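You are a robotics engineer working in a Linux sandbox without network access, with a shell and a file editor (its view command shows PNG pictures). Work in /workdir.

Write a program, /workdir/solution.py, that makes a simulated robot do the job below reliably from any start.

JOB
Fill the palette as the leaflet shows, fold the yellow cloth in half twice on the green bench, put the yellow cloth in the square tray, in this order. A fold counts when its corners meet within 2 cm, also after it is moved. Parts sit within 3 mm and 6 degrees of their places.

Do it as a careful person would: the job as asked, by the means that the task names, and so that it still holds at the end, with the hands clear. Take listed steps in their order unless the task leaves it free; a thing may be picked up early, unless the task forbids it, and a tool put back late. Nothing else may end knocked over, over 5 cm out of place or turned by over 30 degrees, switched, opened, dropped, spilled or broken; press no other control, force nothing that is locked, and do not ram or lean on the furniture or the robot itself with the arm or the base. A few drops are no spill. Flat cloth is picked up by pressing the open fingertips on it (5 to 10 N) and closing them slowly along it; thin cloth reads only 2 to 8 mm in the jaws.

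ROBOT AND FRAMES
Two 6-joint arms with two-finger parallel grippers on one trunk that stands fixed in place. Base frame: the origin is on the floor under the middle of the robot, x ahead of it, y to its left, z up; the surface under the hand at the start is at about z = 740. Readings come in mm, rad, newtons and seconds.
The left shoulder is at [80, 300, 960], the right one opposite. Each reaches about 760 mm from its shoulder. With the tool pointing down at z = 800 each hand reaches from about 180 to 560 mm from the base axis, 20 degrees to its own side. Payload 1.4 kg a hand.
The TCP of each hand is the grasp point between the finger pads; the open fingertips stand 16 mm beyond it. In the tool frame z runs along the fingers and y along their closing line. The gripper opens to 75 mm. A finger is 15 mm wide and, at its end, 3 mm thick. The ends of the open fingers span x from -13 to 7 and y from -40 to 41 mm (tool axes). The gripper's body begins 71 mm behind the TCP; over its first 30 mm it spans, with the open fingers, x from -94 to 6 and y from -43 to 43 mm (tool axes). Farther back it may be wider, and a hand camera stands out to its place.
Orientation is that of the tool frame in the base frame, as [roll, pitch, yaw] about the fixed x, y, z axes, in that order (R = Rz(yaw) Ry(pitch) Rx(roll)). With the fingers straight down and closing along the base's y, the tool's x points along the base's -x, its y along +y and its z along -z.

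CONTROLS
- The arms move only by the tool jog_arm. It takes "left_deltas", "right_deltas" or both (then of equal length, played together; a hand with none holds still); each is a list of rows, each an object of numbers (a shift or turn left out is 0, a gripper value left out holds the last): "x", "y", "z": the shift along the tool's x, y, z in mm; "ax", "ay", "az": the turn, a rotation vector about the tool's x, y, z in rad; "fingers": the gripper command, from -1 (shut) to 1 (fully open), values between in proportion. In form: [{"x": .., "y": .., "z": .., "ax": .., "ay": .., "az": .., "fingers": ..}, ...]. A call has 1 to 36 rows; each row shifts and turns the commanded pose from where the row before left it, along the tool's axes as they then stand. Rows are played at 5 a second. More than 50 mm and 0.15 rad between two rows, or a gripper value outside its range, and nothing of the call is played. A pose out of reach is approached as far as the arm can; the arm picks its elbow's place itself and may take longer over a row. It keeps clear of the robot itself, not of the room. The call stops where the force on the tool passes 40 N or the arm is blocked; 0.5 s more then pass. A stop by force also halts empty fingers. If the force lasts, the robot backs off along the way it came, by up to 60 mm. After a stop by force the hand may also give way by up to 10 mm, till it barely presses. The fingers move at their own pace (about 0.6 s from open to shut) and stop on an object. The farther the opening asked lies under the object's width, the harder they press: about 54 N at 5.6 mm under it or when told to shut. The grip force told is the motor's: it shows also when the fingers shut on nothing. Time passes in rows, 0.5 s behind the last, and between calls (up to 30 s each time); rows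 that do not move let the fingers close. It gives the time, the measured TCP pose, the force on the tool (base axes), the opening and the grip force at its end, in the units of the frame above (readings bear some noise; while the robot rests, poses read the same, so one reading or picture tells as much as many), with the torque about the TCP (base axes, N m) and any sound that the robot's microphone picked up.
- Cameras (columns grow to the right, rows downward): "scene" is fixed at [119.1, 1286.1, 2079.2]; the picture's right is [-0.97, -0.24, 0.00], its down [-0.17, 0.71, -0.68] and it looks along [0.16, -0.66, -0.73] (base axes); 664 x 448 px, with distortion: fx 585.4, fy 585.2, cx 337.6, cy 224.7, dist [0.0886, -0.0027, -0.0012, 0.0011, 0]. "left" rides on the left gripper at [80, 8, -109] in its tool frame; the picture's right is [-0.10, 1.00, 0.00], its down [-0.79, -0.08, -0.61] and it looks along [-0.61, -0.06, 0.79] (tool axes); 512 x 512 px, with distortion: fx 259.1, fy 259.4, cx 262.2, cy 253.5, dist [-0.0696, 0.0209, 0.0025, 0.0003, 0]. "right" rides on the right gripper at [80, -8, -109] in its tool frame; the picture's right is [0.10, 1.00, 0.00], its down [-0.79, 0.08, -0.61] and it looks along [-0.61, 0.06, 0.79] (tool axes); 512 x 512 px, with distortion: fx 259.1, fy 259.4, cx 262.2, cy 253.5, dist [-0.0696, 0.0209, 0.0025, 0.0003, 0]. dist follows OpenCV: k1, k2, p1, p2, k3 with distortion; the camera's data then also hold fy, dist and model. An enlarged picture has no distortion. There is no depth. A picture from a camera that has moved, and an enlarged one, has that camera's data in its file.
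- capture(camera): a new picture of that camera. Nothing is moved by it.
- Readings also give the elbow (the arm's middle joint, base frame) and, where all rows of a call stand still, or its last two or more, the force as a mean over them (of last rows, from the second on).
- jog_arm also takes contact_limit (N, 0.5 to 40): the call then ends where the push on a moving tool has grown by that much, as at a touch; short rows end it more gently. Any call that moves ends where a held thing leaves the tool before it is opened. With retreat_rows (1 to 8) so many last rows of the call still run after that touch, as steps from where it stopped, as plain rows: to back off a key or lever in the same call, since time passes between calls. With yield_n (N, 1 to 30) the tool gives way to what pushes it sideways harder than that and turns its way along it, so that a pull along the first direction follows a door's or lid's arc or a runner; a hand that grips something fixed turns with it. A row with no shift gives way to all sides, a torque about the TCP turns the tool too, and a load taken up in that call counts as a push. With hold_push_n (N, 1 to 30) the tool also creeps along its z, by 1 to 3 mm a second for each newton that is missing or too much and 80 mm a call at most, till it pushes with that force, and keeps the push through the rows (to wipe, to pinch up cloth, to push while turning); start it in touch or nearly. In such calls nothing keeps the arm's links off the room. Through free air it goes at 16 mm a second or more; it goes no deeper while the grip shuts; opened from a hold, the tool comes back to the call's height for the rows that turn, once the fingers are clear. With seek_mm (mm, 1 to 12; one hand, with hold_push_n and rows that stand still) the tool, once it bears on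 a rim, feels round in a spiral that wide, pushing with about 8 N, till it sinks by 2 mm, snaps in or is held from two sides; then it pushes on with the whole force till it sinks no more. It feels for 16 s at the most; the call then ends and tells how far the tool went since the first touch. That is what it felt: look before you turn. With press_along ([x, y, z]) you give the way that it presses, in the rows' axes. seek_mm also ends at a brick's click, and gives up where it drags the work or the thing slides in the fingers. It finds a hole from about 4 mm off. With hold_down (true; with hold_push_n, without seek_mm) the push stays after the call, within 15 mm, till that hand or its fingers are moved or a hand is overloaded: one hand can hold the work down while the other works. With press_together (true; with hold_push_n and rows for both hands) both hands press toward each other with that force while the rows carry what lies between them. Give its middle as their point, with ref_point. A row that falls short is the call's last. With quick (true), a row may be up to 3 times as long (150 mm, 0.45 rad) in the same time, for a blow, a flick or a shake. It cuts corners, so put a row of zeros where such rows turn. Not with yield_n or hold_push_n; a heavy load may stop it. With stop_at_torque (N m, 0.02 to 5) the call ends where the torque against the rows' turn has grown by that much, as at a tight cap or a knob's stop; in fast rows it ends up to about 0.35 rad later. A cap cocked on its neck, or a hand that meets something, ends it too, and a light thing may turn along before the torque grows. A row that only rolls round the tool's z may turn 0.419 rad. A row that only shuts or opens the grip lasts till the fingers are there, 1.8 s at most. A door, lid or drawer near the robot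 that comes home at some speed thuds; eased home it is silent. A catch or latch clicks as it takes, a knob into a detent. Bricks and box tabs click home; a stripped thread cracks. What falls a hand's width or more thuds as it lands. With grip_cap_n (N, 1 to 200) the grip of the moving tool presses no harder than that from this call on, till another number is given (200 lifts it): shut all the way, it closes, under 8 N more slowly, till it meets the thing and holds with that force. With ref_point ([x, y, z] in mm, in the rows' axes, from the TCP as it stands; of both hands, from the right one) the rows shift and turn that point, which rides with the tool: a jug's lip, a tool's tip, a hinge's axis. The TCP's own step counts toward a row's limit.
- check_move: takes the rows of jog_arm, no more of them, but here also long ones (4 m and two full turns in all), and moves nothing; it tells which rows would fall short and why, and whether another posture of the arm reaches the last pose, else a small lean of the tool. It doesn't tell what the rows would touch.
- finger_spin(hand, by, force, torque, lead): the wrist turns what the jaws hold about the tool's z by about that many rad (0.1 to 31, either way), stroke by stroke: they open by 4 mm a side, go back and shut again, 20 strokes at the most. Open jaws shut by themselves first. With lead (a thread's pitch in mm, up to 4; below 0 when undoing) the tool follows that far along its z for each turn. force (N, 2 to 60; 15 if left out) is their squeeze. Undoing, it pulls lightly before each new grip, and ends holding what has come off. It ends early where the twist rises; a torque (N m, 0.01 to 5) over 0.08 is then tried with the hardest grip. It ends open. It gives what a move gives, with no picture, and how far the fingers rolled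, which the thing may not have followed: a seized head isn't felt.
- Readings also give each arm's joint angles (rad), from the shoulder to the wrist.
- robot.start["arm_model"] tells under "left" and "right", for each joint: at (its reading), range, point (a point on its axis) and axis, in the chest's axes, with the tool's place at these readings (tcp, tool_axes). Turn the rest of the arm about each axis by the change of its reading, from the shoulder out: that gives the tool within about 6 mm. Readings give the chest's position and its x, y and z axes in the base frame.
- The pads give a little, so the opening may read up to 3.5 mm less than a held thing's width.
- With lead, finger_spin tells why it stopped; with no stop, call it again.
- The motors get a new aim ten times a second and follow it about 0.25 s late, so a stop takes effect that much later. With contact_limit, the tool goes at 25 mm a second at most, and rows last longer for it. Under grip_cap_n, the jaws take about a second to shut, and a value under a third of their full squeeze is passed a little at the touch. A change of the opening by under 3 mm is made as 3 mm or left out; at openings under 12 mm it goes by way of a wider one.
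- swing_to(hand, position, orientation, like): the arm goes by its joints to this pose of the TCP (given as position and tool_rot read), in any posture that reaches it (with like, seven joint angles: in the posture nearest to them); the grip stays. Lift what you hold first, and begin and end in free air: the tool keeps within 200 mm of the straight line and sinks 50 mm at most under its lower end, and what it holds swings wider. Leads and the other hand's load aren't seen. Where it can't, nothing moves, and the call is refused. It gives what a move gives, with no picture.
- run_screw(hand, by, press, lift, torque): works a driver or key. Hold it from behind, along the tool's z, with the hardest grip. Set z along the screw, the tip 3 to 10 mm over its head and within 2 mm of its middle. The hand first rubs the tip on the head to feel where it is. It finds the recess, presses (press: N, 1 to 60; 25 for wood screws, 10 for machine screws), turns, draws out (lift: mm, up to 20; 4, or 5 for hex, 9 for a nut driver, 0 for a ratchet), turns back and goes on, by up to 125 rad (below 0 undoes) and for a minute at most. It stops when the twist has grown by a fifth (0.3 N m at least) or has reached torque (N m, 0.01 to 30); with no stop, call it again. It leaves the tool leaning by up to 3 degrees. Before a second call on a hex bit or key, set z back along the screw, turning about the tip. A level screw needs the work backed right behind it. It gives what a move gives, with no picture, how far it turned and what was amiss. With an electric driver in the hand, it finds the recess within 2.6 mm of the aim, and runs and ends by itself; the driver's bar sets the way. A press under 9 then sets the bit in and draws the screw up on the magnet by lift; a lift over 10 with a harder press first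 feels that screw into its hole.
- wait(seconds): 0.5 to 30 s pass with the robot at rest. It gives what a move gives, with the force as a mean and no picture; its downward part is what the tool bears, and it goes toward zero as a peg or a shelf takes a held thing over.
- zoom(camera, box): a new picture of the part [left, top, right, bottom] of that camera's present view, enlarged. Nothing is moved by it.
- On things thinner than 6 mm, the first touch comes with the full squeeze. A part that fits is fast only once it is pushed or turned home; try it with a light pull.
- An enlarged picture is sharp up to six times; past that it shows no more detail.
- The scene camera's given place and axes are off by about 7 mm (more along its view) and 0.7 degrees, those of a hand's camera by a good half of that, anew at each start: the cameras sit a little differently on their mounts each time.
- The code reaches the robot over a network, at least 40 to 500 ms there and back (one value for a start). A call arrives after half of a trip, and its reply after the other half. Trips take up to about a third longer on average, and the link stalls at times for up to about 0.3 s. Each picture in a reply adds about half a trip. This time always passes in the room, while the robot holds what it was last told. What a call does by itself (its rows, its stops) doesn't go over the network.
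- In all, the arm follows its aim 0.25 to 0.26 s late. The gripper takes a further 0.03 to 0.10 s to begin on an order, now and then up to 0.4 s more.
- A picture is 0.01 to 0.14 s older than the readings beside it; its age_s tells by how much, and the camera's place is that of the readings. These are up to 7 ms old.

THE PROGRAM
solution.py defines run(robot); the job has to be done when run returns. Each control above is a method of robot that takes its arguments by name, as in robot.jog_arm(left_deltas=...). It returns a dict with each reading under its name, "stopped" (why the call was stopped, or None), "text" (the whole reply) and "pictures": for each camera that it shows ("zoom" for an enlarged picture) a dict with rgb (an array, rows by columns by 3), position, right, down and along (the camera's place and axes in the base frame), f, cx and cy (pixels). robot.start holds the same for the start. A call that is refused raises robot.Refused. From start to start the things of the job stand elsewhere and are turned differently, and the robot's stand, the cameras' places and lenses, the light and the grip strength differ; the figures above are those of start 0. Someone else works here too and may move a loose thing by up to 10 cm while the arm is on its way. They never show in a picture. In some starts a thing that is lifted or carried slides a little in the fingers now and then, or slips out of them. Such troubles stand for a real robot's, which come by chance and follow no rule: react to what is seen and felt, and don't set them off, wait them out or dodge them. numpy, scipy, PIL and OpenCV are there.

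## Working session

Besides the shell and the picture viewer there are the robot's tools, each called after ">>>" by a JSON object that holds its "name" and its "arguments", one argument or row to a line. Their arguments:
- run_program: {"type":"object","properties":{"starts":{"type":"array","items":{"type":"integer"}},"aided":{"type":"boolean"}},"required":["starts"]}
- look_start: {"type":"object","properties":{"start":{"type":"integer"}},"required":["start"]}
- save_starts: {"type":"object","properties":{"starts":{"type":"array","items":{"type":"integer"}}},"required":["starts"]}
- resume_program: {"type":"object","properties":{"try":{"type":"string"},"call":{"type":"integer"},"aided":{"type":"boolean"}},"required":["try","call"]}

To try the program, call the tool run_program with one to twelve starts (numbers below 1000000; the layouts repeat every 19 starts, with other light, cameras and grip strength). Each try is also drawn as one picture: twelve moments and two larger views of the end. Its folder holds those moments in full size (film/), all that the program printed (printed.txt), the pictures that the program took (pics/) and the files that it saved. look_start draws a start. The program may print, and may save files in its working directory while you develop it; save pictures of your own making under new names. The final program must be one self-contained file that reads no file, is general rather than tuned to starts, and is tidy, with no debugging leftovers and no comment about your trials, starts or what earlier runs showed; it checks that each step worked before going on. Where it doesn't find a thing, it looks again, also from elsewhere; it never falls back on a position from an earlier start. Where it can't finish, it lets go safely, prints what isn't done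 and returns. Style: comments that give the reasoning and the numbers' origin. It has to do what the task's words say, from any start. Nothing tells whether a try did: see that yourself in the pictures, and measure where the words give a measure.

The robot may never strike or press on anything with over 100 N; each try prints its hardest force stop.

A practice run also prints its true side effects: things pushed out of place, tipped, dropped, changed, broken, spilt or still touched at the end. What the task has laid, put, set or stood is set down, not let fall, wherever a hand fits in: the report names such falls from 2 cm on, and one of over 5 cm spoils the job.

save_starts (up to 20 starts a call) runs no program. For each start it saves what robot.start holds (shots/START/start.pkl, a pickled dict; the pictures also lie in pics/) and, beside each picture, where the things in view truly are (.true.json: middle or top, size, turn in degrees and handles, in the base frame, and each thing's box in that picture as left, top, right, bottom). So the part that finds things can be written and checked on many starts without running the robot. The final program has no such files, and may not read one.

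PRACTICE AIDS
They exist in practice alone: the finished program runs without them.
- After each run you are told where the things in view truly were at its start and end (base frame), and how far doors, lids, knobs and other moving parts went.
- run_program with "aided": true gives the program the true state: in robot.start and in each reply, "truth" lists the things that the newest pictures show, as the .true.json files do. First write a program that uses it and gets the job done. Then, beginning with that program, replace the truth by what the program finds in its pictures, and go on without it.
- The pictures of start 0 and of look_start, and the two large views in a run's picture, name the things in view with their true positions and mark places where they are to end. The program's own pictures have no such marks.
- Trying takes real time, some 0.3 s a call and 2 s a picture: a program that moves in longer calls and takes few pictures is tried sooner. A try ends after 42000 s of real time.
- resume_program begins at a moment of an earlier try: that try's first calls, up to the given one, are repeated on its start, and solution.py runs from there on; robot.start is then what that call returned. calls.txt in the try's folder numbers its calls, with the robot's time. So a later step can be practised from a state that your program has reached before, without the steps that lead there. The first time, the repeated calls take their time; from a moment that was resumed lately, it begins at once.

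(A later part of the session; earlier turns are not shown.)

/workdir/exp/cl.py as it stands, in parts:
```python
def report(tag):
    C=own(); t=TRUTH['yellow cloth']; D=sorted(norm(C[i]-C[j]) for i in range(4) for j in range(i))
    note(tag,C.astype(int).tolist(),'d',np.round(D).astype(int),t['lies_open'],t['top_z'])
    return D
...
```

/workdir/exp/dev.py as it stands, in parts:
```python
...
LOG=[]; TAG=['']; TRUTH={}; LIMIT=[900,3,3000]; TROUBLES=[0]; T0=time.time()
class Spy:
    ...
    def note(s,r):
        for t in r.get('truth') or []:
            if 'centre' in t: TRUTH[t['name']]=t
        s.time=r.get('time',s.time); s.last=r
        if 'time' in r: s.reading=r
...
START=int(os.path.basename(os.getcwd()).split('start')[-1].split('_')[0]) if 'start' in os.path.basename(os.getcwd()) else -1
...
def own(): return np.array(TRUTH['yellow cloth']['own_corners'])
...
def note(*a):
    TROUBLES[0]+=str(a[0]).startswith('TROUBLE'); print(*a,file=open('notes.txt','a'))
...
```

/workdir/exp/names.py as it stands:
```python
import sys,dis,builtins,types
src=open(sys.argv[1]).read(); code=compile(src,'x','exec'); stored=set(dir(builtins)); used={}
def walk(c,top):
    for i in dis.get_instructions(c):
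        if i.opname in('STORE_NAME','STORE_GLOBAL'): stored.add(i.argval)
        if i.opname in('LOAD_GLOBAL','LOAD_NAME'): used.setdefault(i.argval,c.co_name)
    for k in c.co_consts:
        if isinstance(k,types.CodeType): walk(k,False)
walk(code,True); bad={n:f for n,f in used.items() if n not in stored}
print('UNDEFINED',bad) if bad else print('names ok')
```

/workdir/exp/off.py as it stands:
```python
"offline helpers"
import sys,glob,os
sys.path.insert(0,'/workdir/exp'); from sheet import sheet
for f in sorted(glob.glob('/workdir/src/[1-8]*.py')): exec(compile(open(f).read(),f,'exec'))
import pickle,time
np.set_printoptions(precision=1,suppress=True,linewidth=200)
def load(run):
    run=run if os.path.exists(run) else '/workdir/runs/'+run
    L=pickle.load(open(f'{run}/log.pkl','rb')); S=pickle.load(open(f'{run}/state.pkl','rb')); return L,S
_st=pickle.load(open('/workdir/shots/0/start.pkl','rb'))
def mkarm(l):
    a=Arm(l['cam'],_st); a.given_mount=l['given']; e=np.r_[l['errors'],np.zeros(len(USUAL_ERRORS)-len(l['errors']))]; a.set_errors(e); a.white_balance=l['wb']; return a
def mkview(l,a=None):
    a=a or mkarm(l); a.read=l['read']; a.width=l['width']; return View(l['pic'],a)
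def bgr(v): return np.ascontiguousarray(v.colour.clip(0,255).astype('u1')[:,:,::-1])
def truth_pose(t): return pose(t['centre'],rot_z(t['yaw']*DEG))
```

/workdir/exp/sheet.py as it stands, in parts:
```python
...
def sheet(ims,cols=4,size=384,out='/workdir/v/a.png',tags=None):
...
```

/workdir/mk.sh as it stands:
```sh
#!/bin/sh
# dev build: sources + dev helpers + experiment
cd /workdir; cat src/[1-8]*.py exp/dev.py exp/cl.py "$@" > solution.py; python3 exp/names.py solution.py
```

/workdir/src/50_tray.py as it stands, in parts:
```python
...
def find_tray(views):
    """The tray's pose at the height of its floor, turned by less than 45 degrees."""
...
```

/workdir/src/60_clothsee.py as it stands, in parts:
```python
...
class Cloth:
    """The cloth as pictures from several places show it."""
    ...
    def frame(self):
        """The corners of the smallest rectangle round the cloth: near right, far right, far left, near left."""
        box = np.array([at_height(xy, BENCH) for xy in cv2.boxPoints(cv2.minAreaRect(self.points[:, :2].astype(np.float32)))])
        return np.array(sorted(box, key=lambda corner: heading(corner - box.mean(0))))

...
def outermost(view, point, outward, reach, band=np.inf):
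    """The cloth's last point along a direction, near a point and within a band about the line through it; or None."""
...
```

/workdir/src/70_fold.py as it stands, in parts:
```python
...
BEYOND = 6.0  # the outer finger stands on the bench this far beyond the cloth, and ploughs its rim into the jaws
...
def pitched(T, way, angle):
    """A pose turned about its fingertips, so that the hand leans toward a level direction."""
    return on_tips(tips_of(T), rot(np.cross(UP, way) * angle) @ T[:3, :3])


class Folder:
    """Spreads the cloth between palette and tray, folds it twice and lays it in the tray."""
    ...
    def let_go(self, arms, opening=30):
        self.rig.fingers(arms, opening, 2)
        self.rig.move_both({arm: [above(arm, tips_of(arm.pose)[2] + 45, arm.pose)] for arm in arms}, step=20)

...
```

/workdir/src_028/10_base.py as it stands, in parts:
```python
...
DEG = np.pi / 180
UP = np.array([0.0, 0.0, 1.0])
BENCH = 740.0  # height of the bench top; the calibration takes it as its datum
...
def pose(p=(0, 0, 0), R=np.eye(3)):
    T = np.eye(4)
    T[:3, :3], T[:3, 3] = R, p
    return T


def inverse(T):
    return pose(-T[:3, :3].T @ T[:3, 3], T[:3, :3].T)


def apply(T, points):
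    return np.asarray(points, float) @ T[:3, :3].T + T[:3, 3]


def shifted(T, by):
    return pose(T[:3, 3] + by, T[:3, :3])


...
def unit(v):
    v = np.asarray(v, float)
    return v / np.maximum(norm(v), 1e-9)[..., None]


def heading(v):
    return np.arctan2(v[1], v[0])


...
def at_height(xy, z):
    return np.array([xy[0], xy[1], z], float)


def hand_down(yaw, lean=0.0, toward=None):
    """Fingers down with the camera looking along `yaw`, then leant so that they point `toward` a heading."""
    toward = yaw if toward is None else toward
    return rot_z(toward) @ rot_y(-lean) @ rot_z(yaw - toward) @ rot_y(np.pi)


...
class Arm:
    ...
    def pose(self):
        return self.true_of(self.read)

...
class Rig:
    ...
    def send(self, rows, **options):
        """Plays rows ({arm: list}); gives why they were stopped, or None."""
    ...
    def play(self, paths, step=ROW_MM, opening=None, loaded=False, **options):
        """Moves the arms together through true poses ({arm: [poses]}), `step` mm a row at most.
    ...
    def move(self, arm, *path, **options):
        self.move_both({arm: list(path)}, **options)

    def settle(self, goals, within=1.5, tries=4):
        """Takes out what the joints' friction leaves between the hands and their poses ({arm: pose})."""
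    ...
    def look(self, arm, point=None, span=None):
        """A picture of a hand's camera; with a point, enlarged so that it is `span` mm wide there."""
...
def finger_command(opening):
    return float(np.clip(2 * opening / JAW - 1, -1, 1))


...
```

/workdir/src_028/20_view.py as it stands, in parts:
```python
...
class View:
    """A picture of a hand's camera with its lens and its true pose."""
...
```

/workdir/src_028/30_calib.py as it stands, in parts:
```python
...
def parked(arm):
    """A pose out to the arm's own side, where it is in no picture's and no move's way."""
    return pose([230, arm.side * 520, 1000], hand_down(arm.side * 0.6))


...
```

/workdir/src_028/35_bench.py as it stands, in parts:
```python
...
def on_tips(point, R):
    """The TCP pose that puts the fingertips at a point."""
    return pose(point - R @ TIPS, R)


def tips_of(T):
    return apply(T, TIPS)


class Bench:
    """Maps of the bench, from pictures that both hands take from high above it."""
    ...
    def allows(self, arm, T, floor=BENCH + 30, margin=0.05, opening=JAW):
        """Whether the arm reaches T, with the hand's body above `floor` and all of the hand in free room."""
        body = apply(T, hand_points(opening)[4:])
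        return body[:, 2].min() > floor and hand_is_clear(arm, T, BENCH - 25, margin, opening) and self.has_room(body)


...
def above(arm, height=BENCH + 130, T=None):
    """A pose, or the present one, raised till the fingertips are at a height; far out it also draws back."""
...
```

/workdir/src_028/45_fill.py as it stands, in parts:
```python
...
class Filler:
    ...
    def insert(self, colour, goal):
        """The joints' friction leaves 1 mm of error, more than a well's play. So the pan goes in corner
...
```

```bash
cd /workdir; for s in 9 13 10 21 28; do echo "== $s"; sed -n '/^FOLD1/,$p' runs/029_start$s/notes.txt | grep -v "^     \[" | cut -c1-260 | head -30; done
```

```text
== 9
FOLD1 [[287, 161, 756], [275, -143, 745], [264, -150, 741], [284, 161, 754]] d [  4  14 304 304 312 312] 0.5 760.0
  rim left corner [ 264.6 -151.4  740. ] [1.5 0.  0. ] rim [ 290.6 -152.   740. ] log 34
  PLOUGH 38 slid [-0.6 -3.4  7.7] w 7.8 lean 0.0 [[-15, -18, -3], [5, -5, 26], [14, 8, 12], [-11, -16, -2]] held [[37, 283, 6], [11, -6, -7], [13, 0, 10], [37, 285, 7]]
  lifted [[270, 140, 753], [285, -112, 770], [283, -128, 756], [271, 142, 752]] d [  2  21 253 255 268 270] 0.49 770.0
  rim right corner [ 406.2 -173.   740. ] [-15.  -12.2   0. ] rim [ 388.2 -172.4  740. ] log 35
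  PLOUGH 36 slid [ 2.  10.1  2.3] w 4.3 lean 0.3 [[5, -3, 1], [0, 0, 0], [0, 0, 0], [4, -3, 0]] held [[130, 278, 57], [112, 31, 23], [109, 15, 36], [130, 280, 60]]
  top [[275, 137, 753], [289, 26, 851], [287, 11, 836], [275, 139, 752]] d [  2  21 149 151 151 154] 0.3 855.0
  close [[275, 137, 753], [295, 154, 803], [293, 139, 789], [276, 139, 752]] d [ 2 21 40 41 56 56] 0.24 803.0
   lower [283.7 168.4 740. ] shift [  1.5 -30.1   0. ] log 37
  over [[274, 140, 743], [299, 138, 775], [297, 123, 761], [274, 143, 741]] d [ 4 21 34 36 41 42] 0.23 775.0
   tips [array([309. , 115.4, 757.4]), array([407. ,  94.7, 756.1])]
  free [[274, 140, 744], [299, 138, 776], [297, 123, 761], [273, 143, 741]] d [ 4 21 33 37 41 44] 0.23 776.0
  free [[274, 140, 748], [282, 101, 775], [283, 106, 768], [273, 143, 746]] d [ 4  9 40 44 48 52] 0.23 775.0
SEEN [[274, 140, 748], [281, 101, 775], [283, 106, 768], [273, 143, 746]] d [ 4  9 40 44 48 52] 0.23 775.0
  area 0.24 True [146.4 160.8 146.4 160.8] call 192 log 44 t 258.9
FOLD2 [[274, 140, 748], [281, 101, 775], [283, 106, 768], [273, 143, 746]] d [ 4  9 40 44 48 52] 0.23 775.0
  rim right corner [346.6  -5.2 740. ] [0. 0. 0.] rim [346.8   0.7 740. ] log 44
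  PLOUGH 44 slid [ 1.3 10.   2.2] w 10.5 lean 0.0 [[0, -2, 0], [-2, -4, -4], [-1, -3, -3], [1, -2, 0]] held [[80, 108, 14], [73, 68, -10], [71, 74, -4], [80, 111, 16]]
  lifted [[274, 133, 748], [275, 89, 767], [279, 95, 762], [274, 136, 746]] d [ 4  9 41 44 48 51] 0.21 779.0
  wall [[301, -134, 747], [304, -174, 771], [306, -168, 765], [300, -131, 745]] d [ 4  9 39 42 47 50] 0.18 825.0
  laid [[301, -256, 751], [314, -214, 769], [304, -240, 753], [301, -256, 749]] d [ 2 16 17 32 48 48] 0.27 787.0
   tips [ 371.9 -379.3  768.1] tray [ 373. -321.  745.] [375.0, -318.0, 755.0] w 9.6
TRAY [[300, -256, 750], [312, -214, 763], [304, -240, 750], [301, -256, 748]] d [ 2 16 16 30 46 46] 0.29 770.0
HOME [[321, -171, 750], [338, -131, 761], [326, -156, 749], [322, -171, 748]] d [ 2 16 16 30 45 45] 0.28 770.0
== 13
FOLD1 [[313, 211, 765], [306, -91, 746], [305, -100, 746], [306, 211, 750]] d [  9  17 302 303 311 312] 0.5 765.0
  rim left corner [ 308.3 -101.1  740. ] [6.  3.4 0. ] rim [ 334.3 -102.3  740. ] log 44
  PLOUGH 38 slid [ 6.1 -6.5  3. ] w 1.8 lean 0.0 [[-7, -8, -7], [6, -11, 0], [5, -9, 2], [-5, -8, -3]] held [[38, 297, -8], [29, -6, 13], [31, -13, 11], [43, 298, 2]]
  rim left corner [ 309.1 -112.4  740. ] [  0.8 -11.2   0. ] rim [ 335.1 -111.9  740. ] log 45
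  PLOUGH 46 slid [-0.9  0.8  2.2] w 3.5 lean 0.0 [[-5, -17, -1], [3, 7, 32], [5, 6, -3], [-4, -16, 0]] held [[40, 280, 1], [29, -3, -17], [24, -10, 16], [44, 280, 11]]
  lifted [[300, 185, 758], [306, -67, 775], [311, -98, 757], [296, 185, 747]] d [ 12  36 253 254 283 284] 0.48 775.0
  rim right corner [ 440.2 -125.8  740. ] [-23.9 -19.3   0. ] rim [ 422.2 -125.2  740. ] log 46
  PLOUGH 36 slid [ 0.3  9.6 -0.5] w 2.6 lean 0.3 [[10, -2, -3], [0, 0, 0], [0, 1, 0], [8, -3, 0]] held [[115, 283, 51], [123, 35, 20], [112, 4, 34], [119, 282, 60]]
  rim right corner [ 435.8 -128.6  740. ] [-4.4 -2.8  0. ] rim [ 417.8 -128.1  740. ] log 47
  PLOUGH 44 slid [-0.8  9.1 -0.6] w 6.6 lean 0.3 [[6, -2, 0], [0, 0, 0], [0, 0, 0], [6, -2, 0]] held [[104, 281, 46], [118, 34, 18], [107, 3, 32], [107, 280, 55]]
  top [[316, 182, 754], [304, 81, 857], [307, 50, 840], [310, 181, 748]] d [  9  35 145 148 158 160] 0.29 865.0
  close [[315, 184, 745], [303, 200, 806], [307, 173, 788], [310, 181, 746]] d [ 6 33 43 45 63 64] 0.24 806.0
   lower [313.  219.5 740. ] shift 0.0 log 49
  over [[314, 185, 742], [306, 218, 781], [310, 191, 763], [309, 182, 741]] d [ 6 22 24 33 52 54] 0.25 784.0
   tips [array([338.1, 198.7, 759.1]), array([421.5, 183.3, 758.8])]
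  free [[313, 185, 742], [306, 219, 781], [310, 191, 763], [309, 182, 741]] d [ 5 22 24 34 52 55] 0.28 781.0
  free [[313, 184, 742], [299, 232, 746], [308, 224, 760], [309, 182, 741]] d [ 5 18 44 46 50 51] 0.3 761.0
SEEN [[313, 184, 742], [299, 232, 746], [309, 224, 760], [309, 182, 741]] d [ 5 19 44 46 50 51] 0.3 761.0
  area 0.31 True [186.4 169.  186.4 169. ] call 250 log 56 t 343.3
FOLD2 [[313, 184, 742], [299, 232, 746], [309, 224, 760], [309, 182, 741]] d [ 5 19 44 46 50 51] 0.3 761.0
  rim right corner [387.  48. 740.] [0. 0. 0.] rim [386.8  54.6 740. ] log 56
  PLOUGH 44 slid [ 3.5 14.5  0.2] w 4.2 lean 0.0 [[-3, -7, 0], [-6, -8, 0], [-11, -13, -1], [-3, -8, 0]] held [[77, 94, 18], [93, 141, 17], [88, 129, 3], [82, 91, 19]]
  rim right corner [387.  48. 740.] [0. 0. 0.] rim [386.6  62.7 740. ] log 57
  PLOUGH 52 slid [ 5.6 14.9  0.4] w 6.6 lean 0.1 [[0, -3, 0], [-1, -4, 0], [-3, -12, -3], [0, -3, 0]] held [[83, 82, 10], [99, 129, 6], [96, 111, -2], [87, 79, 10]]
  lifted [[304, 168, 742], [287, 213, 746], [289, 195, 754], [300, 165, 741]] d [ 5 20 33 34 48 50] 0.26 775.0
  wall [[280, -142, 741], [262, -98, 744], [262, -114, 751], [276, -145, 741]] d [ 5 17 35 35 48 49] 0.21 834.0
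== 10
FOLD1 [[310, 162, 746], [309, -147, 748], [292, -147, 743], [301, 162, 749]] d [  9  18 309 309 309 310] 0.49 762.0
  rim left corner [ 298.4 -147.7  740. ] [2.9 5.3 0. ] rim [ 324.3 -150.9  740. ] log 40
  PLOUGH 38 slid [ 5.3 -4.3  5.8] w 2.8 lean 0.2 [[-11, -26, 0], [10, 5, 3], [13, -23, -1], [-12, -25, 3]] held [[37, 277, 2], [10, 0, 8], [25, -28, 15], [46, 277, -5]]
  rim left corner [ 301.5 -166.1  740. ] [  3.1 -18.4   0. ] rim [ 327.5 -166.6  740. ] log 41
  PLOUGH 46 slid [0.6 1.9 5.5] w 10.8 lean 0.2 [[-3, -8, 0], [-7, 3, 7], [13, -3, 0], [-3, -7, -1]] held [[42, 274, 7], [27, -7, 4], [20, -21, 16], [51, 275, 0]]
  lifted [[292, 122, 746], [305, -140, 761], [304, -164, 755], [282, 122, 752]] d [ 12  25 263 263 286 287] 0.49 770.0
  rim right corner [ 443.3 -180.   740. ] [-10.1 -22.9   0. ] rim [ 425.3 -180.6  740. ] log 42
  PLOUGH 36 slid [-2.6  4.3 -2.7] w 2.8 lean 0.3 [[10, -4, 2], [0, 0, 0], [0, 0, 0], [11, -4, 1]] held [[126, 277, 54], [121, 20, 31], [119, -3, 36], [136, 277, 52]]
  rim right corner [ 437.1 -180.5  740. ] [-6.2 -0.4  0. ] rim [ 419.2 -179.4  740. ] log 43
  PLOUGH 44 slid [ 0.1  8.4 -3.1] w 2.6 lean 0.3 [[6, -2, 1], [0, 0, 0], [-1, -1, -1], [6, -1, 0]] held [[117, 267, 54], [117, 11, 28], [117, -14, 34], [127, 268, 52]]
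  top [[306, 117, 748], [306, 10, 840], [333, -70, 758], [298, 118, 753]] d [  9 118 139 141 189 191] 0.29 864.0
  close [[305, 118, 745], [313, 132, 791], [339, 31, 763], [296, 120, 749]] d [ 10  47  49  95 100 108] 0.22 809.0
   lower [310.3 170.2 740. ] shift 0.0 log 45
  over [[305, 120, 744], [313, 149, 764], [343, 42, 762], [295, 122, 747]] d [ 11  36  37  89  94 111] 0.25 780.0
   tips [array([337.2, 147.3, 756.9]), array([428.4, 133.7, 759. ])]
  free [[301, 117, 747], [313, 150, 763], [342, 42, 762], [295, 122, 748]] d [  8  37  39  87  94 112] 0.27 777.0
  free [[301, 118, 748], [316, 181, 755], [343, 43, 762], [296, 121, 750]] d [  6  63  65  87  92 141] 0.3 774.0
SEEN [[301, 118, 748], [316, 181, 755], [343, 43, 762], [296, 121, 750]] d [  6  63  65  87  92 141] 0.3 774.0
  area 0.31 True [192. 168. 192. 168.] call 264 log 52 t 376.8
FOLD2 [[301, 118, 748], [316, 181, 755], [343, 43, 762], [296, 121, 750]] d [  6  63  65  87  92 141] 0.3 774.0
== 21
FOLD1 [[293, 165, 750], [282, -145, 746], [273, -149, 741], [285, 160, 755]] d [ 11  11 305 310 310 315] 0.51 762.0
  rim left corner [ 275.1 -151.5  740. ] [-0.4  2.   0. ] rim [ 317.1 -153.3  740. ] log 34
  PLOUGH 38 slid [ 1.8 -6.6 13.3] w 2.1 lean 0.1 [[-10, -31, 1], [21, -17, 17], [19, -16, 2], [-8, -20, 1]] held [[43, 279, 5], [15, -15, 5], [28, -18, 23], [49, 285, 0]]
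  call 152 jog_arm stopped in row 1 (left hand): the force on the tool passed its limit at 53 N (the readings are from after the stop); the commanded pose is now the measured one [('stopped in row 1 (left hand)', 'the force on the tool passed its limit at 53 N
  rim left corner [ 282.5 -166.9  740. ] [  7.4 -15.4   0. ] rim [ 324.6 -162.6  740. ] log 35
  PLOUGH 46 slid [1.6 2.5 7.4] w 9.9 lean 0.2 [[-3, -9, 1], [29, 14, 35], [31, 5, 28], [-4, -10, 0]] held [[54, 266, 0], [9, -3, -17], [12, -16, -8], [59, 271, -4]]
  lifted [[276, 118, 752], [318, -117, 778], [303, -143, 779], [270, 124, 756]] d [  9  30 240 247 264 270] 0.47 779.0
  top [[276, 119, 751], [313, 32, 859], [275, -3, 789], [270, 124, 756]] d [  9  87 128 131 144 145] 0.34 859.0
  close [[274, 121, 751], [313, 150, 813], [274, 80, 765], [269, 126, 754]] d [ 8 43 48 77 79 93] 0.28 813.0
   lower [288.6 168.5 740. ] shift 0.0 log 37
  over [[273, 122, 750], [321, 172, 787], [279, 91, 765], [268, 127, 752]] d [ 7 35 40 78 79 94] 0.28 799.0
   tips [array([331.6, 151.7, 758.8])]
  free [[271, 121, 751], [306, 180, 765], [277, 90, 763], [267, 127, 751]] d [ 7 34 40 67 70 95] 0.29 798.0
SEEN [[271, 121, 751], [306, 180, 765], [277, 90, 763], [267, 127, 751]] d [ 7 34 40 67 70 95] 0.29 798.0
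  area 0.29 True [228. 158. 228. 158.] call 188 log 44 t 246.8
FOLD2 [[271, 121, 751], [306, 180, 765], [277, 90, 763], [267, 127, 751]] d [ 7 34 40 67 70 95] 0.29 798.0
== 28
FOLD1 [[315, 148, 763], [290, -153, 746], [278, -161, 741], [306, 147, 757]] d [ 11  15 301 303 310 312] 0.51 763.0
  rim left corner [ 280.1 -161.9  740. ] [1.4 0.2 0. ] rim [ 322.  -164.8  740. ] log 34
  PLOUGH 38 slid [ 1.7 -0.6  8.2] w 2.6 lean 0.2 [[-13, -18, -2], [12, -16, 12], [18, -8, 6], [-12, -17, -3]] held [[43, 279, -9], [19, -18, 2], [27, -18, 11], [52, 278, -4]]
  rim left corner [ 288.8 -179.9  740. ] [  8.7 -18.    0. ] rim [ 331.1 -177.4  740. ] log 35
  PLOUGH 46 slid [ 4.3 -2.3  8.9] w 9.0 lean 0.3 [[-5, -14, 0], [5, -13, 9], [22, -8, 5], [-6, -15, 0]] held [[54, 273, -15], [31, -25, -5], [27, -25, 8], [64, 273, -11]]
  lifted [[295, 105, 761], [309, -174, 773], [304, -179, 759], [288, 105, 754]] d [ 10  16 280 280 284 284] 0.48 773.0
  top [[295, 106, 761], [307, -26, 816], [261, -141, 757], [288, 106, 754]] d [ 10 137 144 147 248 249] 0.4 839.0
  close [[296, 107, 761], [322, 95, 790], [233, -9, 750], [288, 107, 753]] d [ 11  41  52 128 132 143] 0.32 796.0
   lower [314.2 158.6 740. ] shift 0.0 log 37
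  over [[293, 113, 755], [323, 114, 764], [232, -1, 749], [286, 109, 750]] d [  9  31  40 123 129 147] 0.32 780.0
   tips [array([359.2, 139.9, 758.3])]
  free [[293, 112, 756], [317, 165, 754], [231, 0, 748], [286, 109, 750]] d [ 10  58  64 122 128 186] 0.34 780.0
SEEN [[293, 112, 756], [317, 165, 754], [231, 0, 748], [286, 109, 750]] d [ 10  58  64 122 128 186] 0.34 780.0
  area 0.34 True [244.3 193.8 244.3 193.8] call 189 log 44 t 305.7
FOLD2 [[293, 112, 756], [317, 165, 754], [231, 0, 748], [286, 109, 750]] d [ 10  58  64 122 128 186] 0.34 780.0
```

```bash
cd /workdir && python3 exp/rounds.py 029 all 250 2>&1 | tail -3
```

```text
(no output)
```

View /workdir/v/a.png

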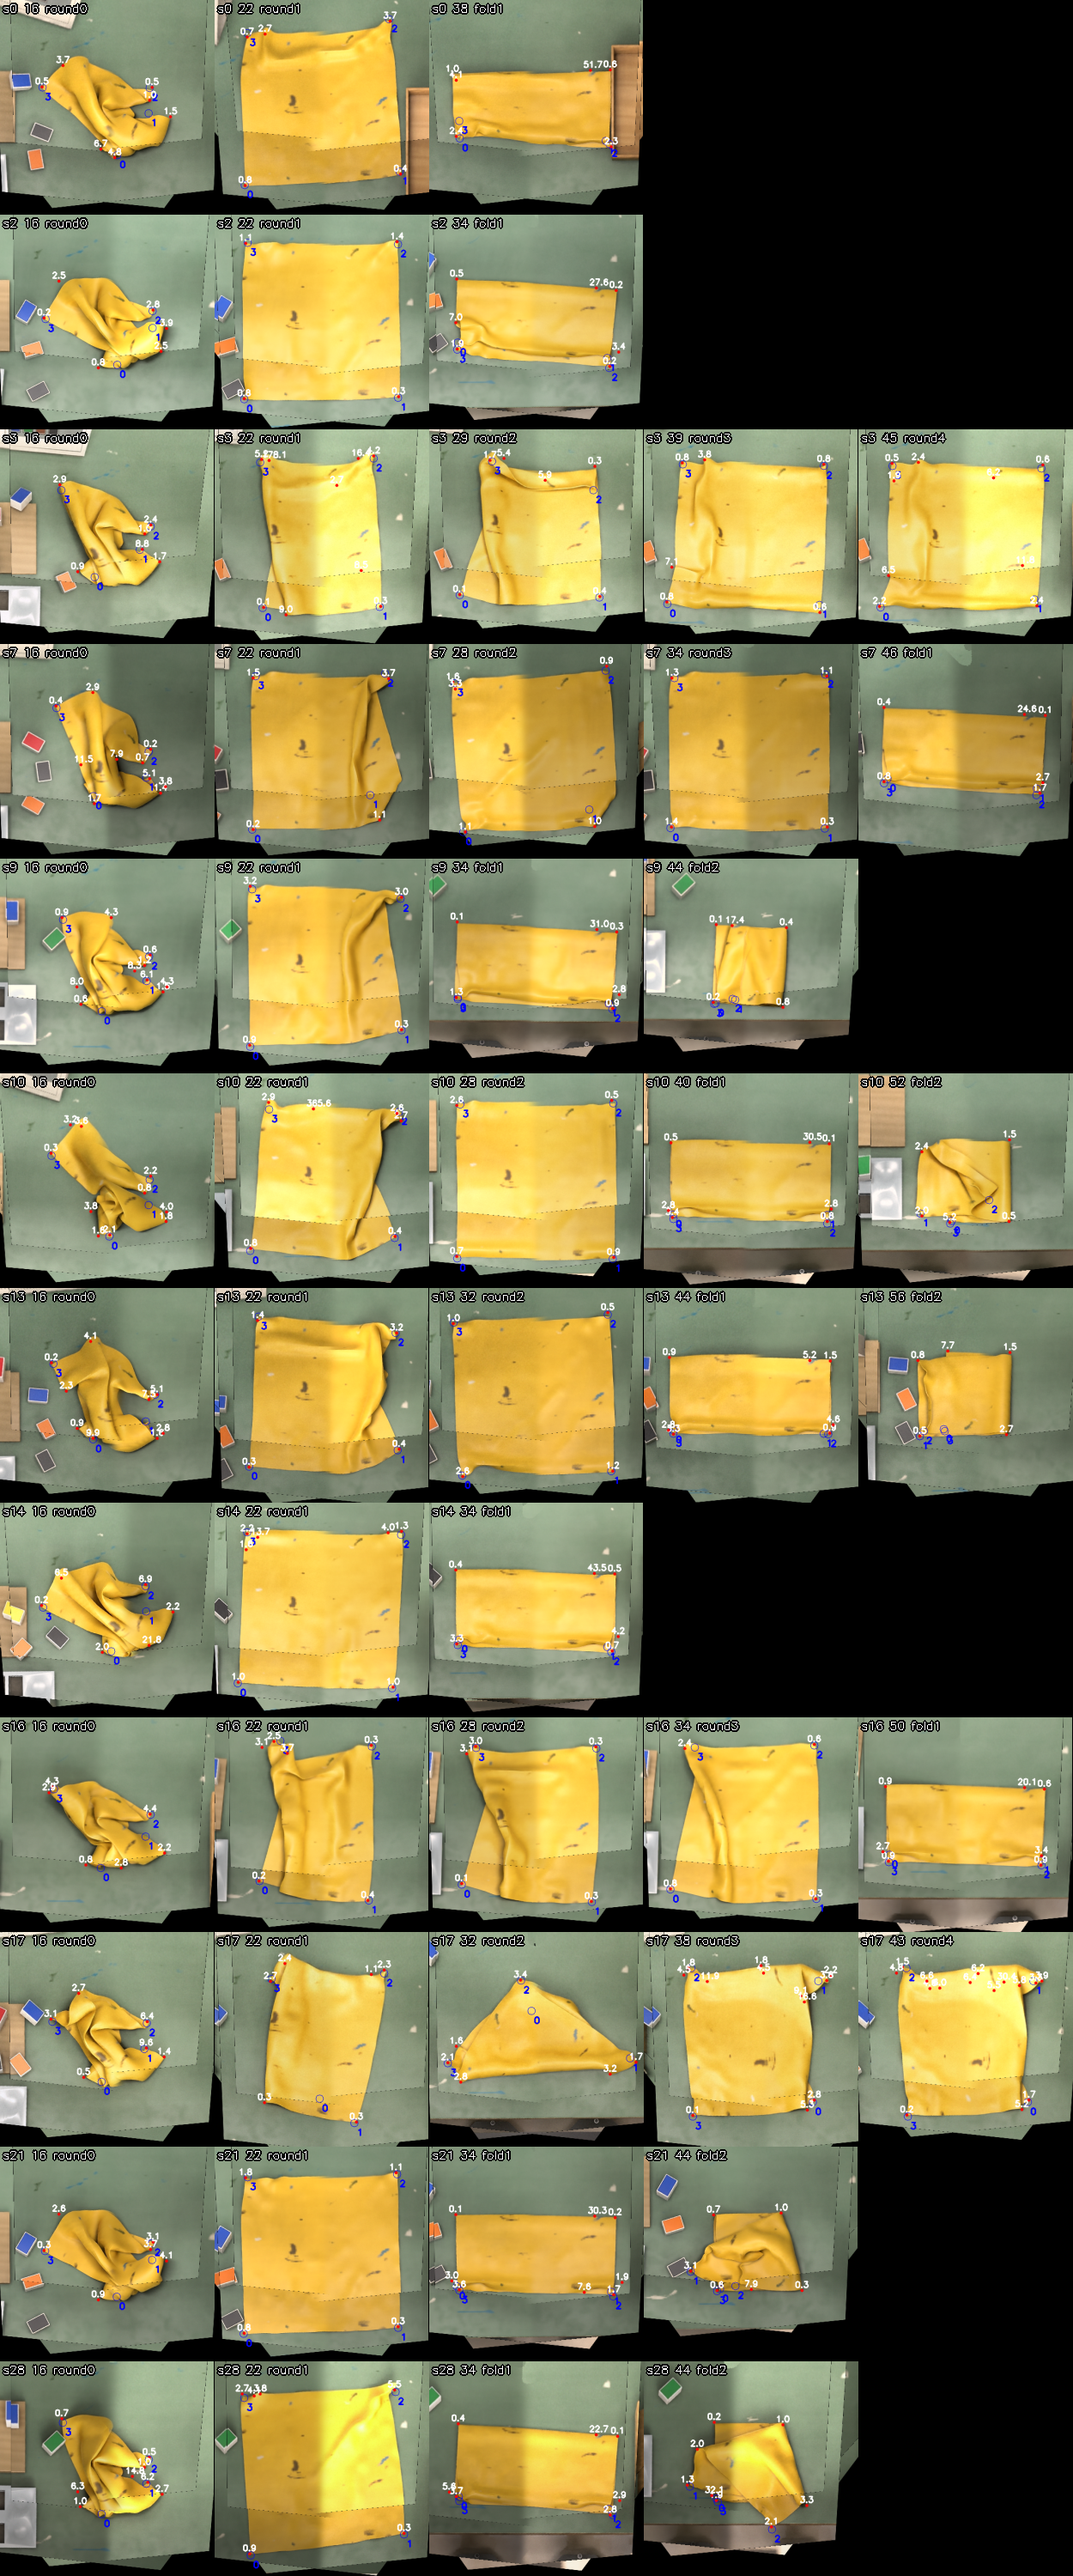

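```bash
cd /workdir && python3 - <<'EOF'
import sys,pickle
sys.path.insert(0,'/workdir/exp'); from sheet import sheet
ims=[];tags=[]
for s,ids in ((9,[34,35,36,37,38,39]),(13,[44,45,46,48,50,51]),(10,[40,41,42,44,46,47]),(21,[34,35,36,37,38,39])):
    L=pickle.load(open(f'runs/029_start{s}/log.pkl','rb'))
    for i in ids: ims.append(L[i]['pic']['rgb'][:,:,::-1]); tags.append(f"s{s} {i} {L[i]['cam']}")
sheet(ims,6,320,tags=tags)
EOF
for s in 9 21 10; do echo == $s; grep " fold2 " runs/029_start$s/trace.txt | head -9 | cut -c1-220; done
```

```text
== 9
146 fold2 195.5 [301.3, -95.4, 867.0] [420.2, -289.9, 867.8] 38.1 37.8 -1.2 0.0 [[287.0, 161.0, 756.0], [275.0, -143.0, 745.0], [264.0, -150.0, 741.0], [284.0, 161.0, 754.0]]
147 fold2 196.9 [293.5, -142.5, 799.3] [420.4, -289.7, 868.0] 38.1 37.8 1.0 0.5 [[287.0, 161.0, 756.0], [275.0, -143.0, 745.0], [264.0, -150.0, 741.0], [284.0, 161.0, 754.0]]
148 fold2 198.1 [293.9, -142.8, 799.5] [420.4, -289.7, 868.0] 38.1 37.8 0.3 -0.8 [[287.0, 161.0, 756.0], [275.0, -143.0, 745.0], [264.0, -150.0, 741.0], [284.0, 161.0, 754.0]]
149 fold2 199.2 [293.9, -142.9, 799.5] [420.4, -289.7, 868.0] 38.1 37.8 -0.7 0.0 [[287.0, 161.0, 756.0], [275.0, -143.0, 745.0], [264.0, -150.0, 741.0], [284.0, 161.0, 754.0]]
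151 fold2 200.4 [295.3, -143.9, 766.5] [420.5, -289.7, 868.0] 38.1 37.8 -0.1 0.2 [[288.0, 161.0, 756.0], [265.0, -143.0, 744.0], [261.0, -149.0, 742.0], [284.0, 161.0, 754.0]]
152 fold2 201.3 [294.7, -141.7, 763.5] [420.5, -289.7, 868.0] 38.1 37.8 0.9 -0.1 [[288.0, 161.0, 756.0], [262.0, -141.0, 744.0], [261.0, -148.0, 744.0], [284.0, 161.0, 754.0]]
153 fold2 202.4 [293.2, -142.7, 761.7] [420.5, -289.7, 868.0] 38.1 37.8 3.8 -0.4 [[288.0, 161.0, 756.0], [262.0, -141.0, 745.0], [261.0, -148.0, 744.0], [284.0, 161.0, 754.0]]
154 fold2 212.2 [293.4, -144.5, 761.9] [420.6, -289.8, 868.0] 7.8 37.8 9.9 0.0 [[272.0, 143.0, 753.0], [280.0, -148.0, 771.0], [278.0, -142.0, 753.0], [273.0, 145.0, 752.0]]
155 fold2 215.7 [297.8, -127.5, 761.8] [420.6, -289.9, 868.0] 1.9 37.8 3.1 0.3 [[270.0, 140.0, 753.0], [285.0, -112.0, 770.0], [283.0, -128.0, 756.0], [271.0, 142.0, 752.0]]
== 21
145 fold2 189.3 [308.6, -85.3, 866.2] [435.0, -283.4, 866.5] 37.7 38.0 -0.4 -0.2 [[293.0, 165.0, 750.0], [282.0, -145.0, 746.0], [273.0, -149.0, 741.0], [285.0, 160.0, 755.0]]
146 fold2 190.3 [321.0, -133.2, 800.3] [435.1, -283.4, 866.6] 37.7 38.0 1.4 0.2 [[293.0, 165.0, 750.0], [282.0, -145.0, 746.0], [273.0, -149.0, 741.0], [285.0, 160.0, 755.0]]
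147 fold2 191.5 [321.2, -133.3, 800.6] [435.1, -283.4, 866.6] 37.7 38.0 0.0 0.3 [[293.0, 165.0, 750.0], [282.0, -145.0, 746.0], [273.0, -149.0, 741.0], [285.0, 160.0, 755.0]]
149 fold2 192.8 [320.9, -132.3, 765.1] [435.1, -283.4, 866.6] 37.7 38.0 0.0 0.4 [[293.0, 165.0, 750.0], [282.0, -145.0, 746.0], [273.0, -149.0, 741.0], [285.0, 160.0, 755.0]]
150 fold2 194.1 [321.8, -133.0, 762.3] [435.1, -283.4, 866.6] 38.0 38.0 4.5 -0.8 [[293.0, 165.0, 750.0], [282.0, -145.0, 745.0], [273.0, -149.0, 741.0], [285.0, 160.0, 755.0]]
151 fold2 199.5 [323.3, -137.5, 767.7] [435.2, -283.5, 866.6] 2.1 38.0 10.1 -0.2 [[283.0, 134.0, 751.0], [303.0, -162.0, 763.0], [292.0, -165.0, 743.0], [277.0, 140.0, 756.0]]
152 fold2 200.4 [323.6, -138.5, 766.1] [435.5, -283.2, 866.7] 15.1 38.0 0.1 -0.7 [[283.0, 134.0, 751.0], [296.0, -166.0, 756.0], [285.0, -165.0, 742.0], [277.0, 140.0, 756.0]]
153 fold2 201.7 [321.4, -134.1, 802.3] [435.5, -283.2, 866.6] 29.9 38.0 -1.0 0.7 [[282.0, 134.0, 751.0], [282.0, -160.0, 743.0], [279.0, -164.0, 741.0], [277.0, 140.0, 756.0]]
154 fold2 203.1 [320.4, -127.4, 803.4] [435.5, -283.2, 866.6] 46.0 38.0 0.3 -0.5 [[282.0, 134.0, 751.0], [282.0, -160.0, 743.0], [279.0, -164.0, 741.0], [277.0, 140.0, 756.0]]
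== 10
197 fold2 272.9 [326.2, -80.7, 867.2] [450.2, -287.7, 875.3] 38.0 38.0 -0.1 -0.4 [[310.0, 162.0, 746.0], [309.0, -147.0, 748.0], [292.0, -147.0, 743.0], [301.0, 162.0, 749.0]]
198 fold2 273.9 [321.8, -130.4, 797.5] [450.5, -287.6, 875.3] 38.0 38.0 -0.2 -0.2 [[310.0, 162.0, 746.0], [309.0, -147.0, 748.0], [292.0, -147.0, 743.0], [301.0, 162.0, 749.0]]
199 fold2 275.1 [321.4, -130.7, 797.7] [450.4, -287.6, 875.3] 38.0 38.0 0.4 0.2 [[310.0, 162.0, 746.0], [309.0, -147.0, 748.0], [292.0, -147.0, 743.0], [301.0, 162.0, 749.0]]
200 fold2 276.2 [321.4, -130.7, 797.7] [450.4, -287.6, 875.3] 38.0 38.0 0.7 -0.1 [[310.0, 162.0, 746.0], [309.0, -147.0, 748.0], [292.0, -147.0, 743.0], [301.0, 162.0, 749.0]]
202 fold2 277.5 [327.3, -129.2, 766.2] [450.4, -287.6, 875.3] 38.0 38.0 0.1 -0.2 [[310.0, 162.0, 746.0], [308.0, -147.0, 745.0], [291.0, -146.0, 742.0], [301.0, 162.0, 749.0]]
203 fold2 278.4 [325.9, -126.9, 760.8] [450.4, -287.6, 875.3] 38.0 38.0 -0.2 0.0 [[310.0, 162.0, 746.0], [293.0, -144.0, 745.0], [291.0, -145.0, 742.0], [301.0, 162.0, 749.0]]
204 fold2 279.2 [324.9, -126.5, 760.7] [450.4, -287.6, 875.3] 38.0 38.0 -0.6 -0.1 [[310.0, 162.0, 746.0], [293.0, -144.0, 745.0], [290.0, -144.0, 741.0], [301.0, 162.0, 749.0]]
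205 fold2 280.1 [326.1, -126.3, 761.1] [450.4, -287.6, 875.3] 38.0 38.0 0.1 0.2 [[310.0, 162.0, 746.0], [293.0, -144.0, 745.0], [291.0, -144.0, 743.0], [301.0, 162.0, 749.0]]
206 fold2 281.1 [326.8, -126.9, 759.8] [450.4, -287.6, 875.3] 38.0 38.0 1.7 1.1 [[310.0, 162.0, 746.0], [293.0, -144.0, 745.0], [291.0, -145.0, 741.0], [301.0, 162.0, 749.0]]
```

View /workdir/v/a.png

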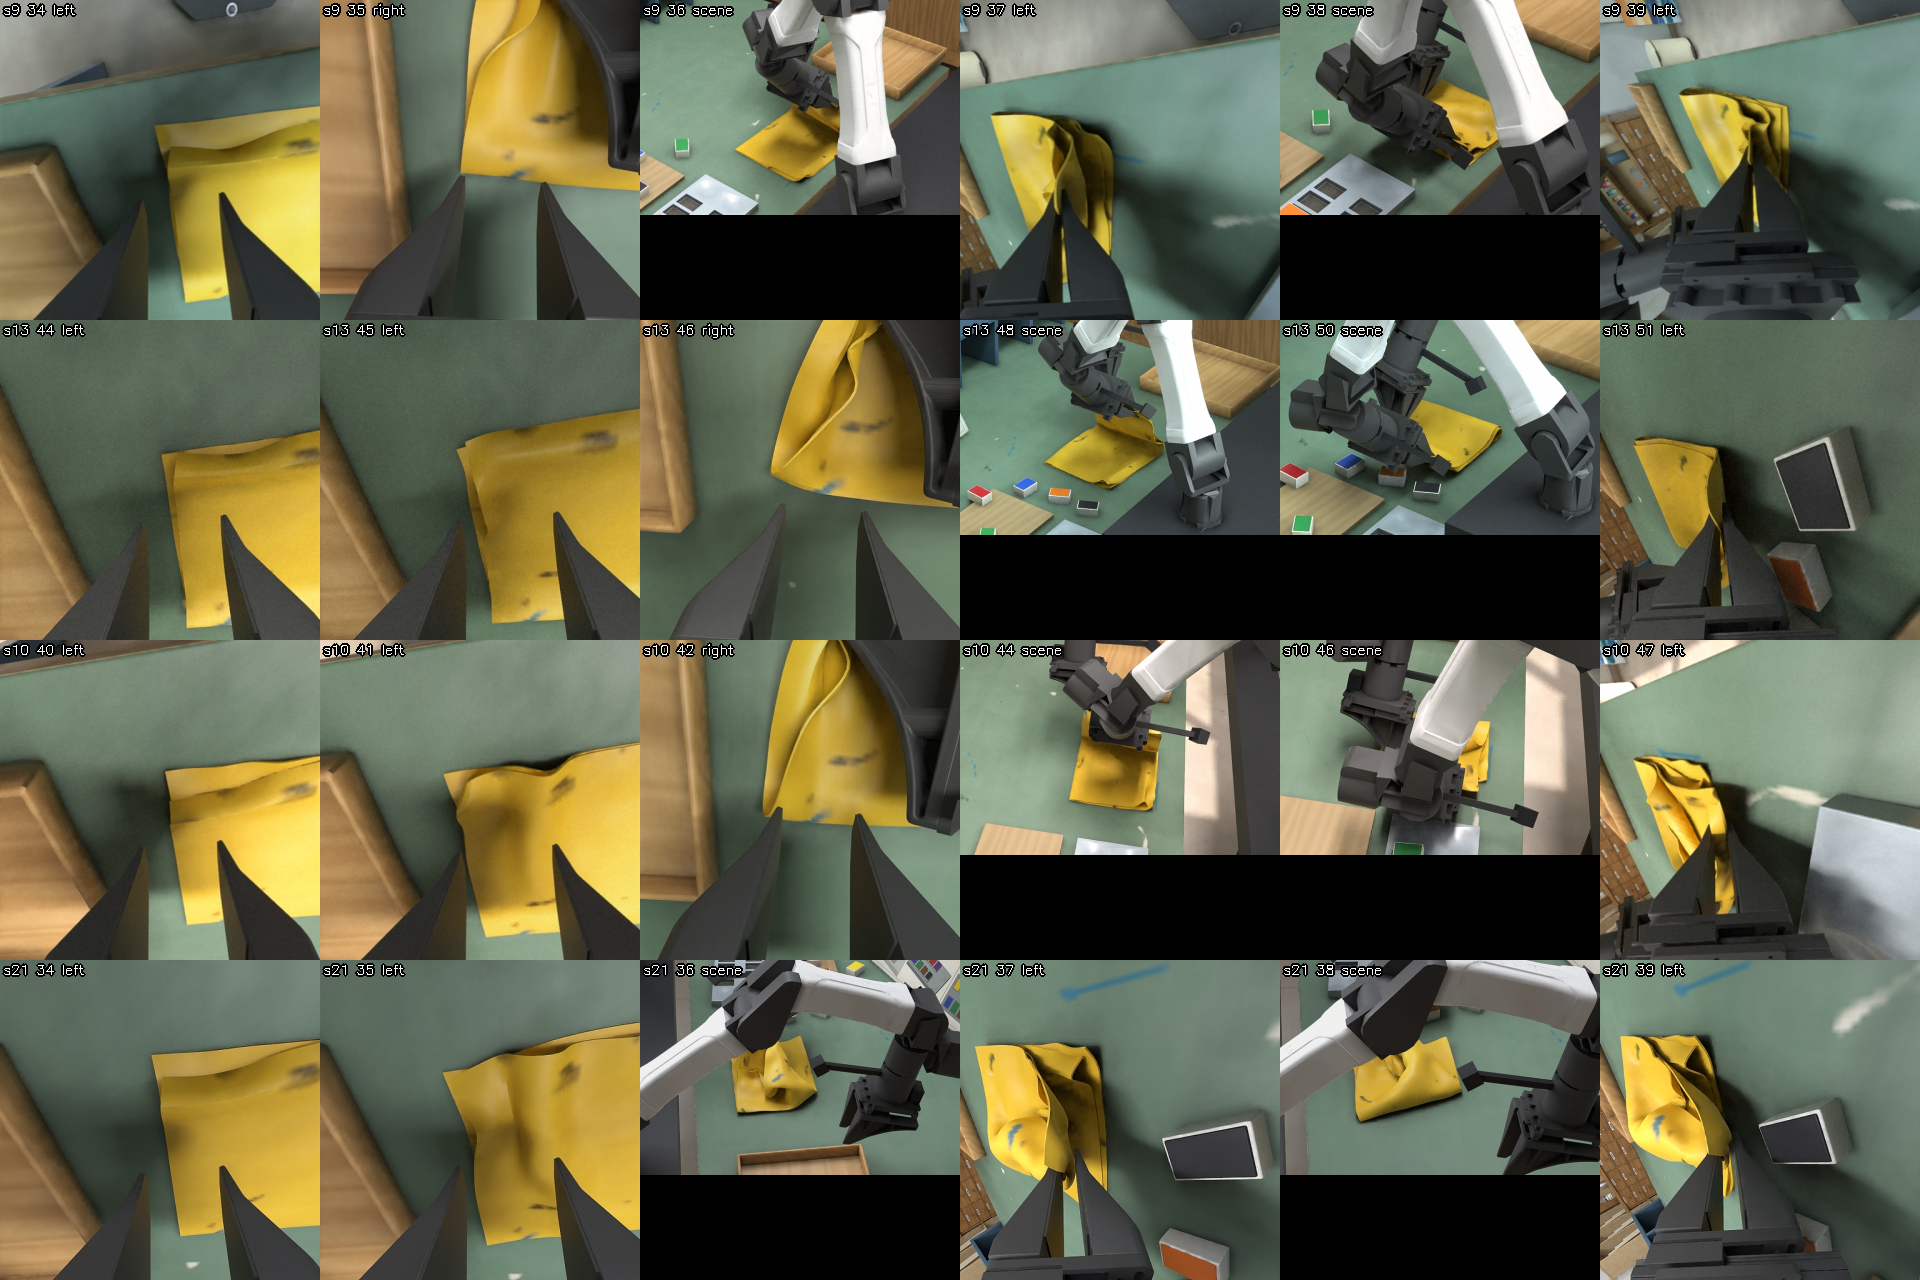

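```bash
cd /workdir
cat > exp/rs.py <<'EOF'
def restore(rig,pal,run,seen=-1):
    "a Folder as it was in an earlier run, with the cloth of its FOLD1 look"
    import re
    d=f'/workdir/runs/{run}_start{START}'; L=pickle.load(open(d+'/log.pkl','rb')); txt=open(d+'/notes.txt').read()
    def mk(l):
        a=getattr(rig,l['cam']); r,w=a.read,a.width; a.read=l['read']; a.width=l['width']; v=View(l['pic'],a); a.read,a.width=r,w; return v
    ns=list(map(int,re.findall(r' log (\d+) t',txt.split('\nFOLD1')[0])))
    F=Folder(rig,pal); F.bench=Bench([mk(l) for l in L[ns[0]-10:ns[0]-4]],pal); F.tray=find_tray(F.bench.views); F.tray_home=find_tray([mk(l) for l in L[:6]])
    F.place=np.array(re.findall(r'room \[([^\]]*)\]',txt)[-1].split(),float); F.cloth=Cloth([mk(l) for l in L[ns[seen]-4:ns[seen]]])
    for k,v in L[ns[seen]-1]['truth'].items(): TRUTH.setdefault(k,v)
    return F
EOF
cat > exp/e18.py <<'EOF'
def tilt_of(arm,way):
    y=arm.pose[:3,1]; return np.arcsin(y[2]*np.sign(y@way))/DEG
def trial(F,arm,corner,along,way,opening,force,tilt,lean,steps):
    rig=F.rig; pos=lambda p:pitched(min(((abs(l-lean),on_tips(p,hand_down(heading(way)-np.pi/2*np.sign(way[1]),l))) for l in np.arange(-.5,.75,.05) if F.bench.allows(arm,on_tips(p,hand_down(heading(way)-np.pi/2*np.sign(way[1]),l)),BENCH+25,.05,40)),key=lambda x:x[0])[1],-way,tilt*DEG)
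    T=pos(corner+along+way*(opening/2-BEYOND))
    rig.move(arm,above(arm,BENCH+70),above(arm,BENCH+70,T),above(arm,BENCH+45,T),opening=opening)
    view=rig.look(arm,corner+along,200); corner=at_height(outermost(view,corner,-unit(way+unit(along)),45),BENCH); rim=outermost(view,corner+along,-way,32,8)
    T=pos(corner+along+way*((rim-corner-along)@way+opening/2-BEYOND)); before=own()
    def rep(tag,pic=True):
        note('   ',tag,'slid',tips_of(arm.pose)-tips_of(T),'tilt %.1f'%tilt_of(arm,way),'w',arm.width,'F',arm.force,(own()-before).astype(int).tolist(),'log',len(LOG))
        if pic: rig.moved=False; rig.look(arm,tips_of(arm.pose),130)
    note('TRIAL',arm.name,corner,along,'open',opening,'force',force,'tilt',tilt,'lean',round(np.arccos(-T[2,2]),2))
    over=shifted(T,UP*14); rig.move(arm,over,step=20); rig.settle({arm:over},1.5,2); rep('over',False)
    rig.play({arm:[shifted(T,-UP*2)]},step=6,loaded=True); rep('down',False)
    down=[float(v) for v in T[:3,:3].T@-UP]; f=lambda ws:[{'fingers':finger_command(w)} for w in ws]
    rig.send({arm:f([opening]*8)},hold_push_n=force,press_along=down); rep('pressed')
    fix=T[:3,:3].T@np.cross(UP,-way)*(tilt-tilt_of(arm,way))*DEG
    rig.send({arm:[dict(ax=float(fix[0]),ay=float(fix[1]),az=float(fix[2]),fingers=finger_command(opening))]+f([opening]*2)},hold_push_n=force,press_along=down); rep('level',False)
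    w=opening
    for to in steps:
        rig.send({arm:f(np.linspace(w,to,int((w-to)/4)+1)[1:])},hold_push_n=force,press_along=down); w=to; rep('shut')
    arm.opening,arm.aim=0,arm.read; start=at_height(tips_of(arm.pose),BENCH)
    rig.move(arm,shifted(arm.pose,UP*35+way*5),step=15); rep('up'); note('    held',apply(inverse(arm.pose),own()).astype(int).tolist())
    rig.move(arm,shifted(arm.pose,-UP*24-way*5),step=12); F.let_go([arm]); rep('free',False); rig.look(arm,start,160); report('    after')
def main(rig,pal):
    LIMIT[:]=[200,4,1500]; F=restore(rig,pal,'029'); L,R=rig.arms; f=F.cloth.frame(); way=unit(f[2]+f[3]-f[0]-f[1]); far=np.cross(way,UP); report('START')
    rig.move(R,parked(R))
    trial(F,L,f[0],far*26,way,40,9,2.5,0.45,[26,12,0])
    f=f+(own().mean(0)-np.array(eval(open('notes.txt').readline().split('START')[1].split(' d ')[0])).mean(0))*[1,1,0]
    trial(F,L,f[3],far*26,-way,40,9,1.5,0.0,[26,12,0])
    rig.move(L,above(L),parked(L))
    trial(F,R,f[1],-far*22,way,40,9,1.5,-0.3,[26,12,0])
EOF
./mk.sh exp/rs.py exp/e18.py
```

```text
UNDEFINED {'DEV_HEM': 'lay_hem', 'DEV_BOTH': 'fold_again'}
```

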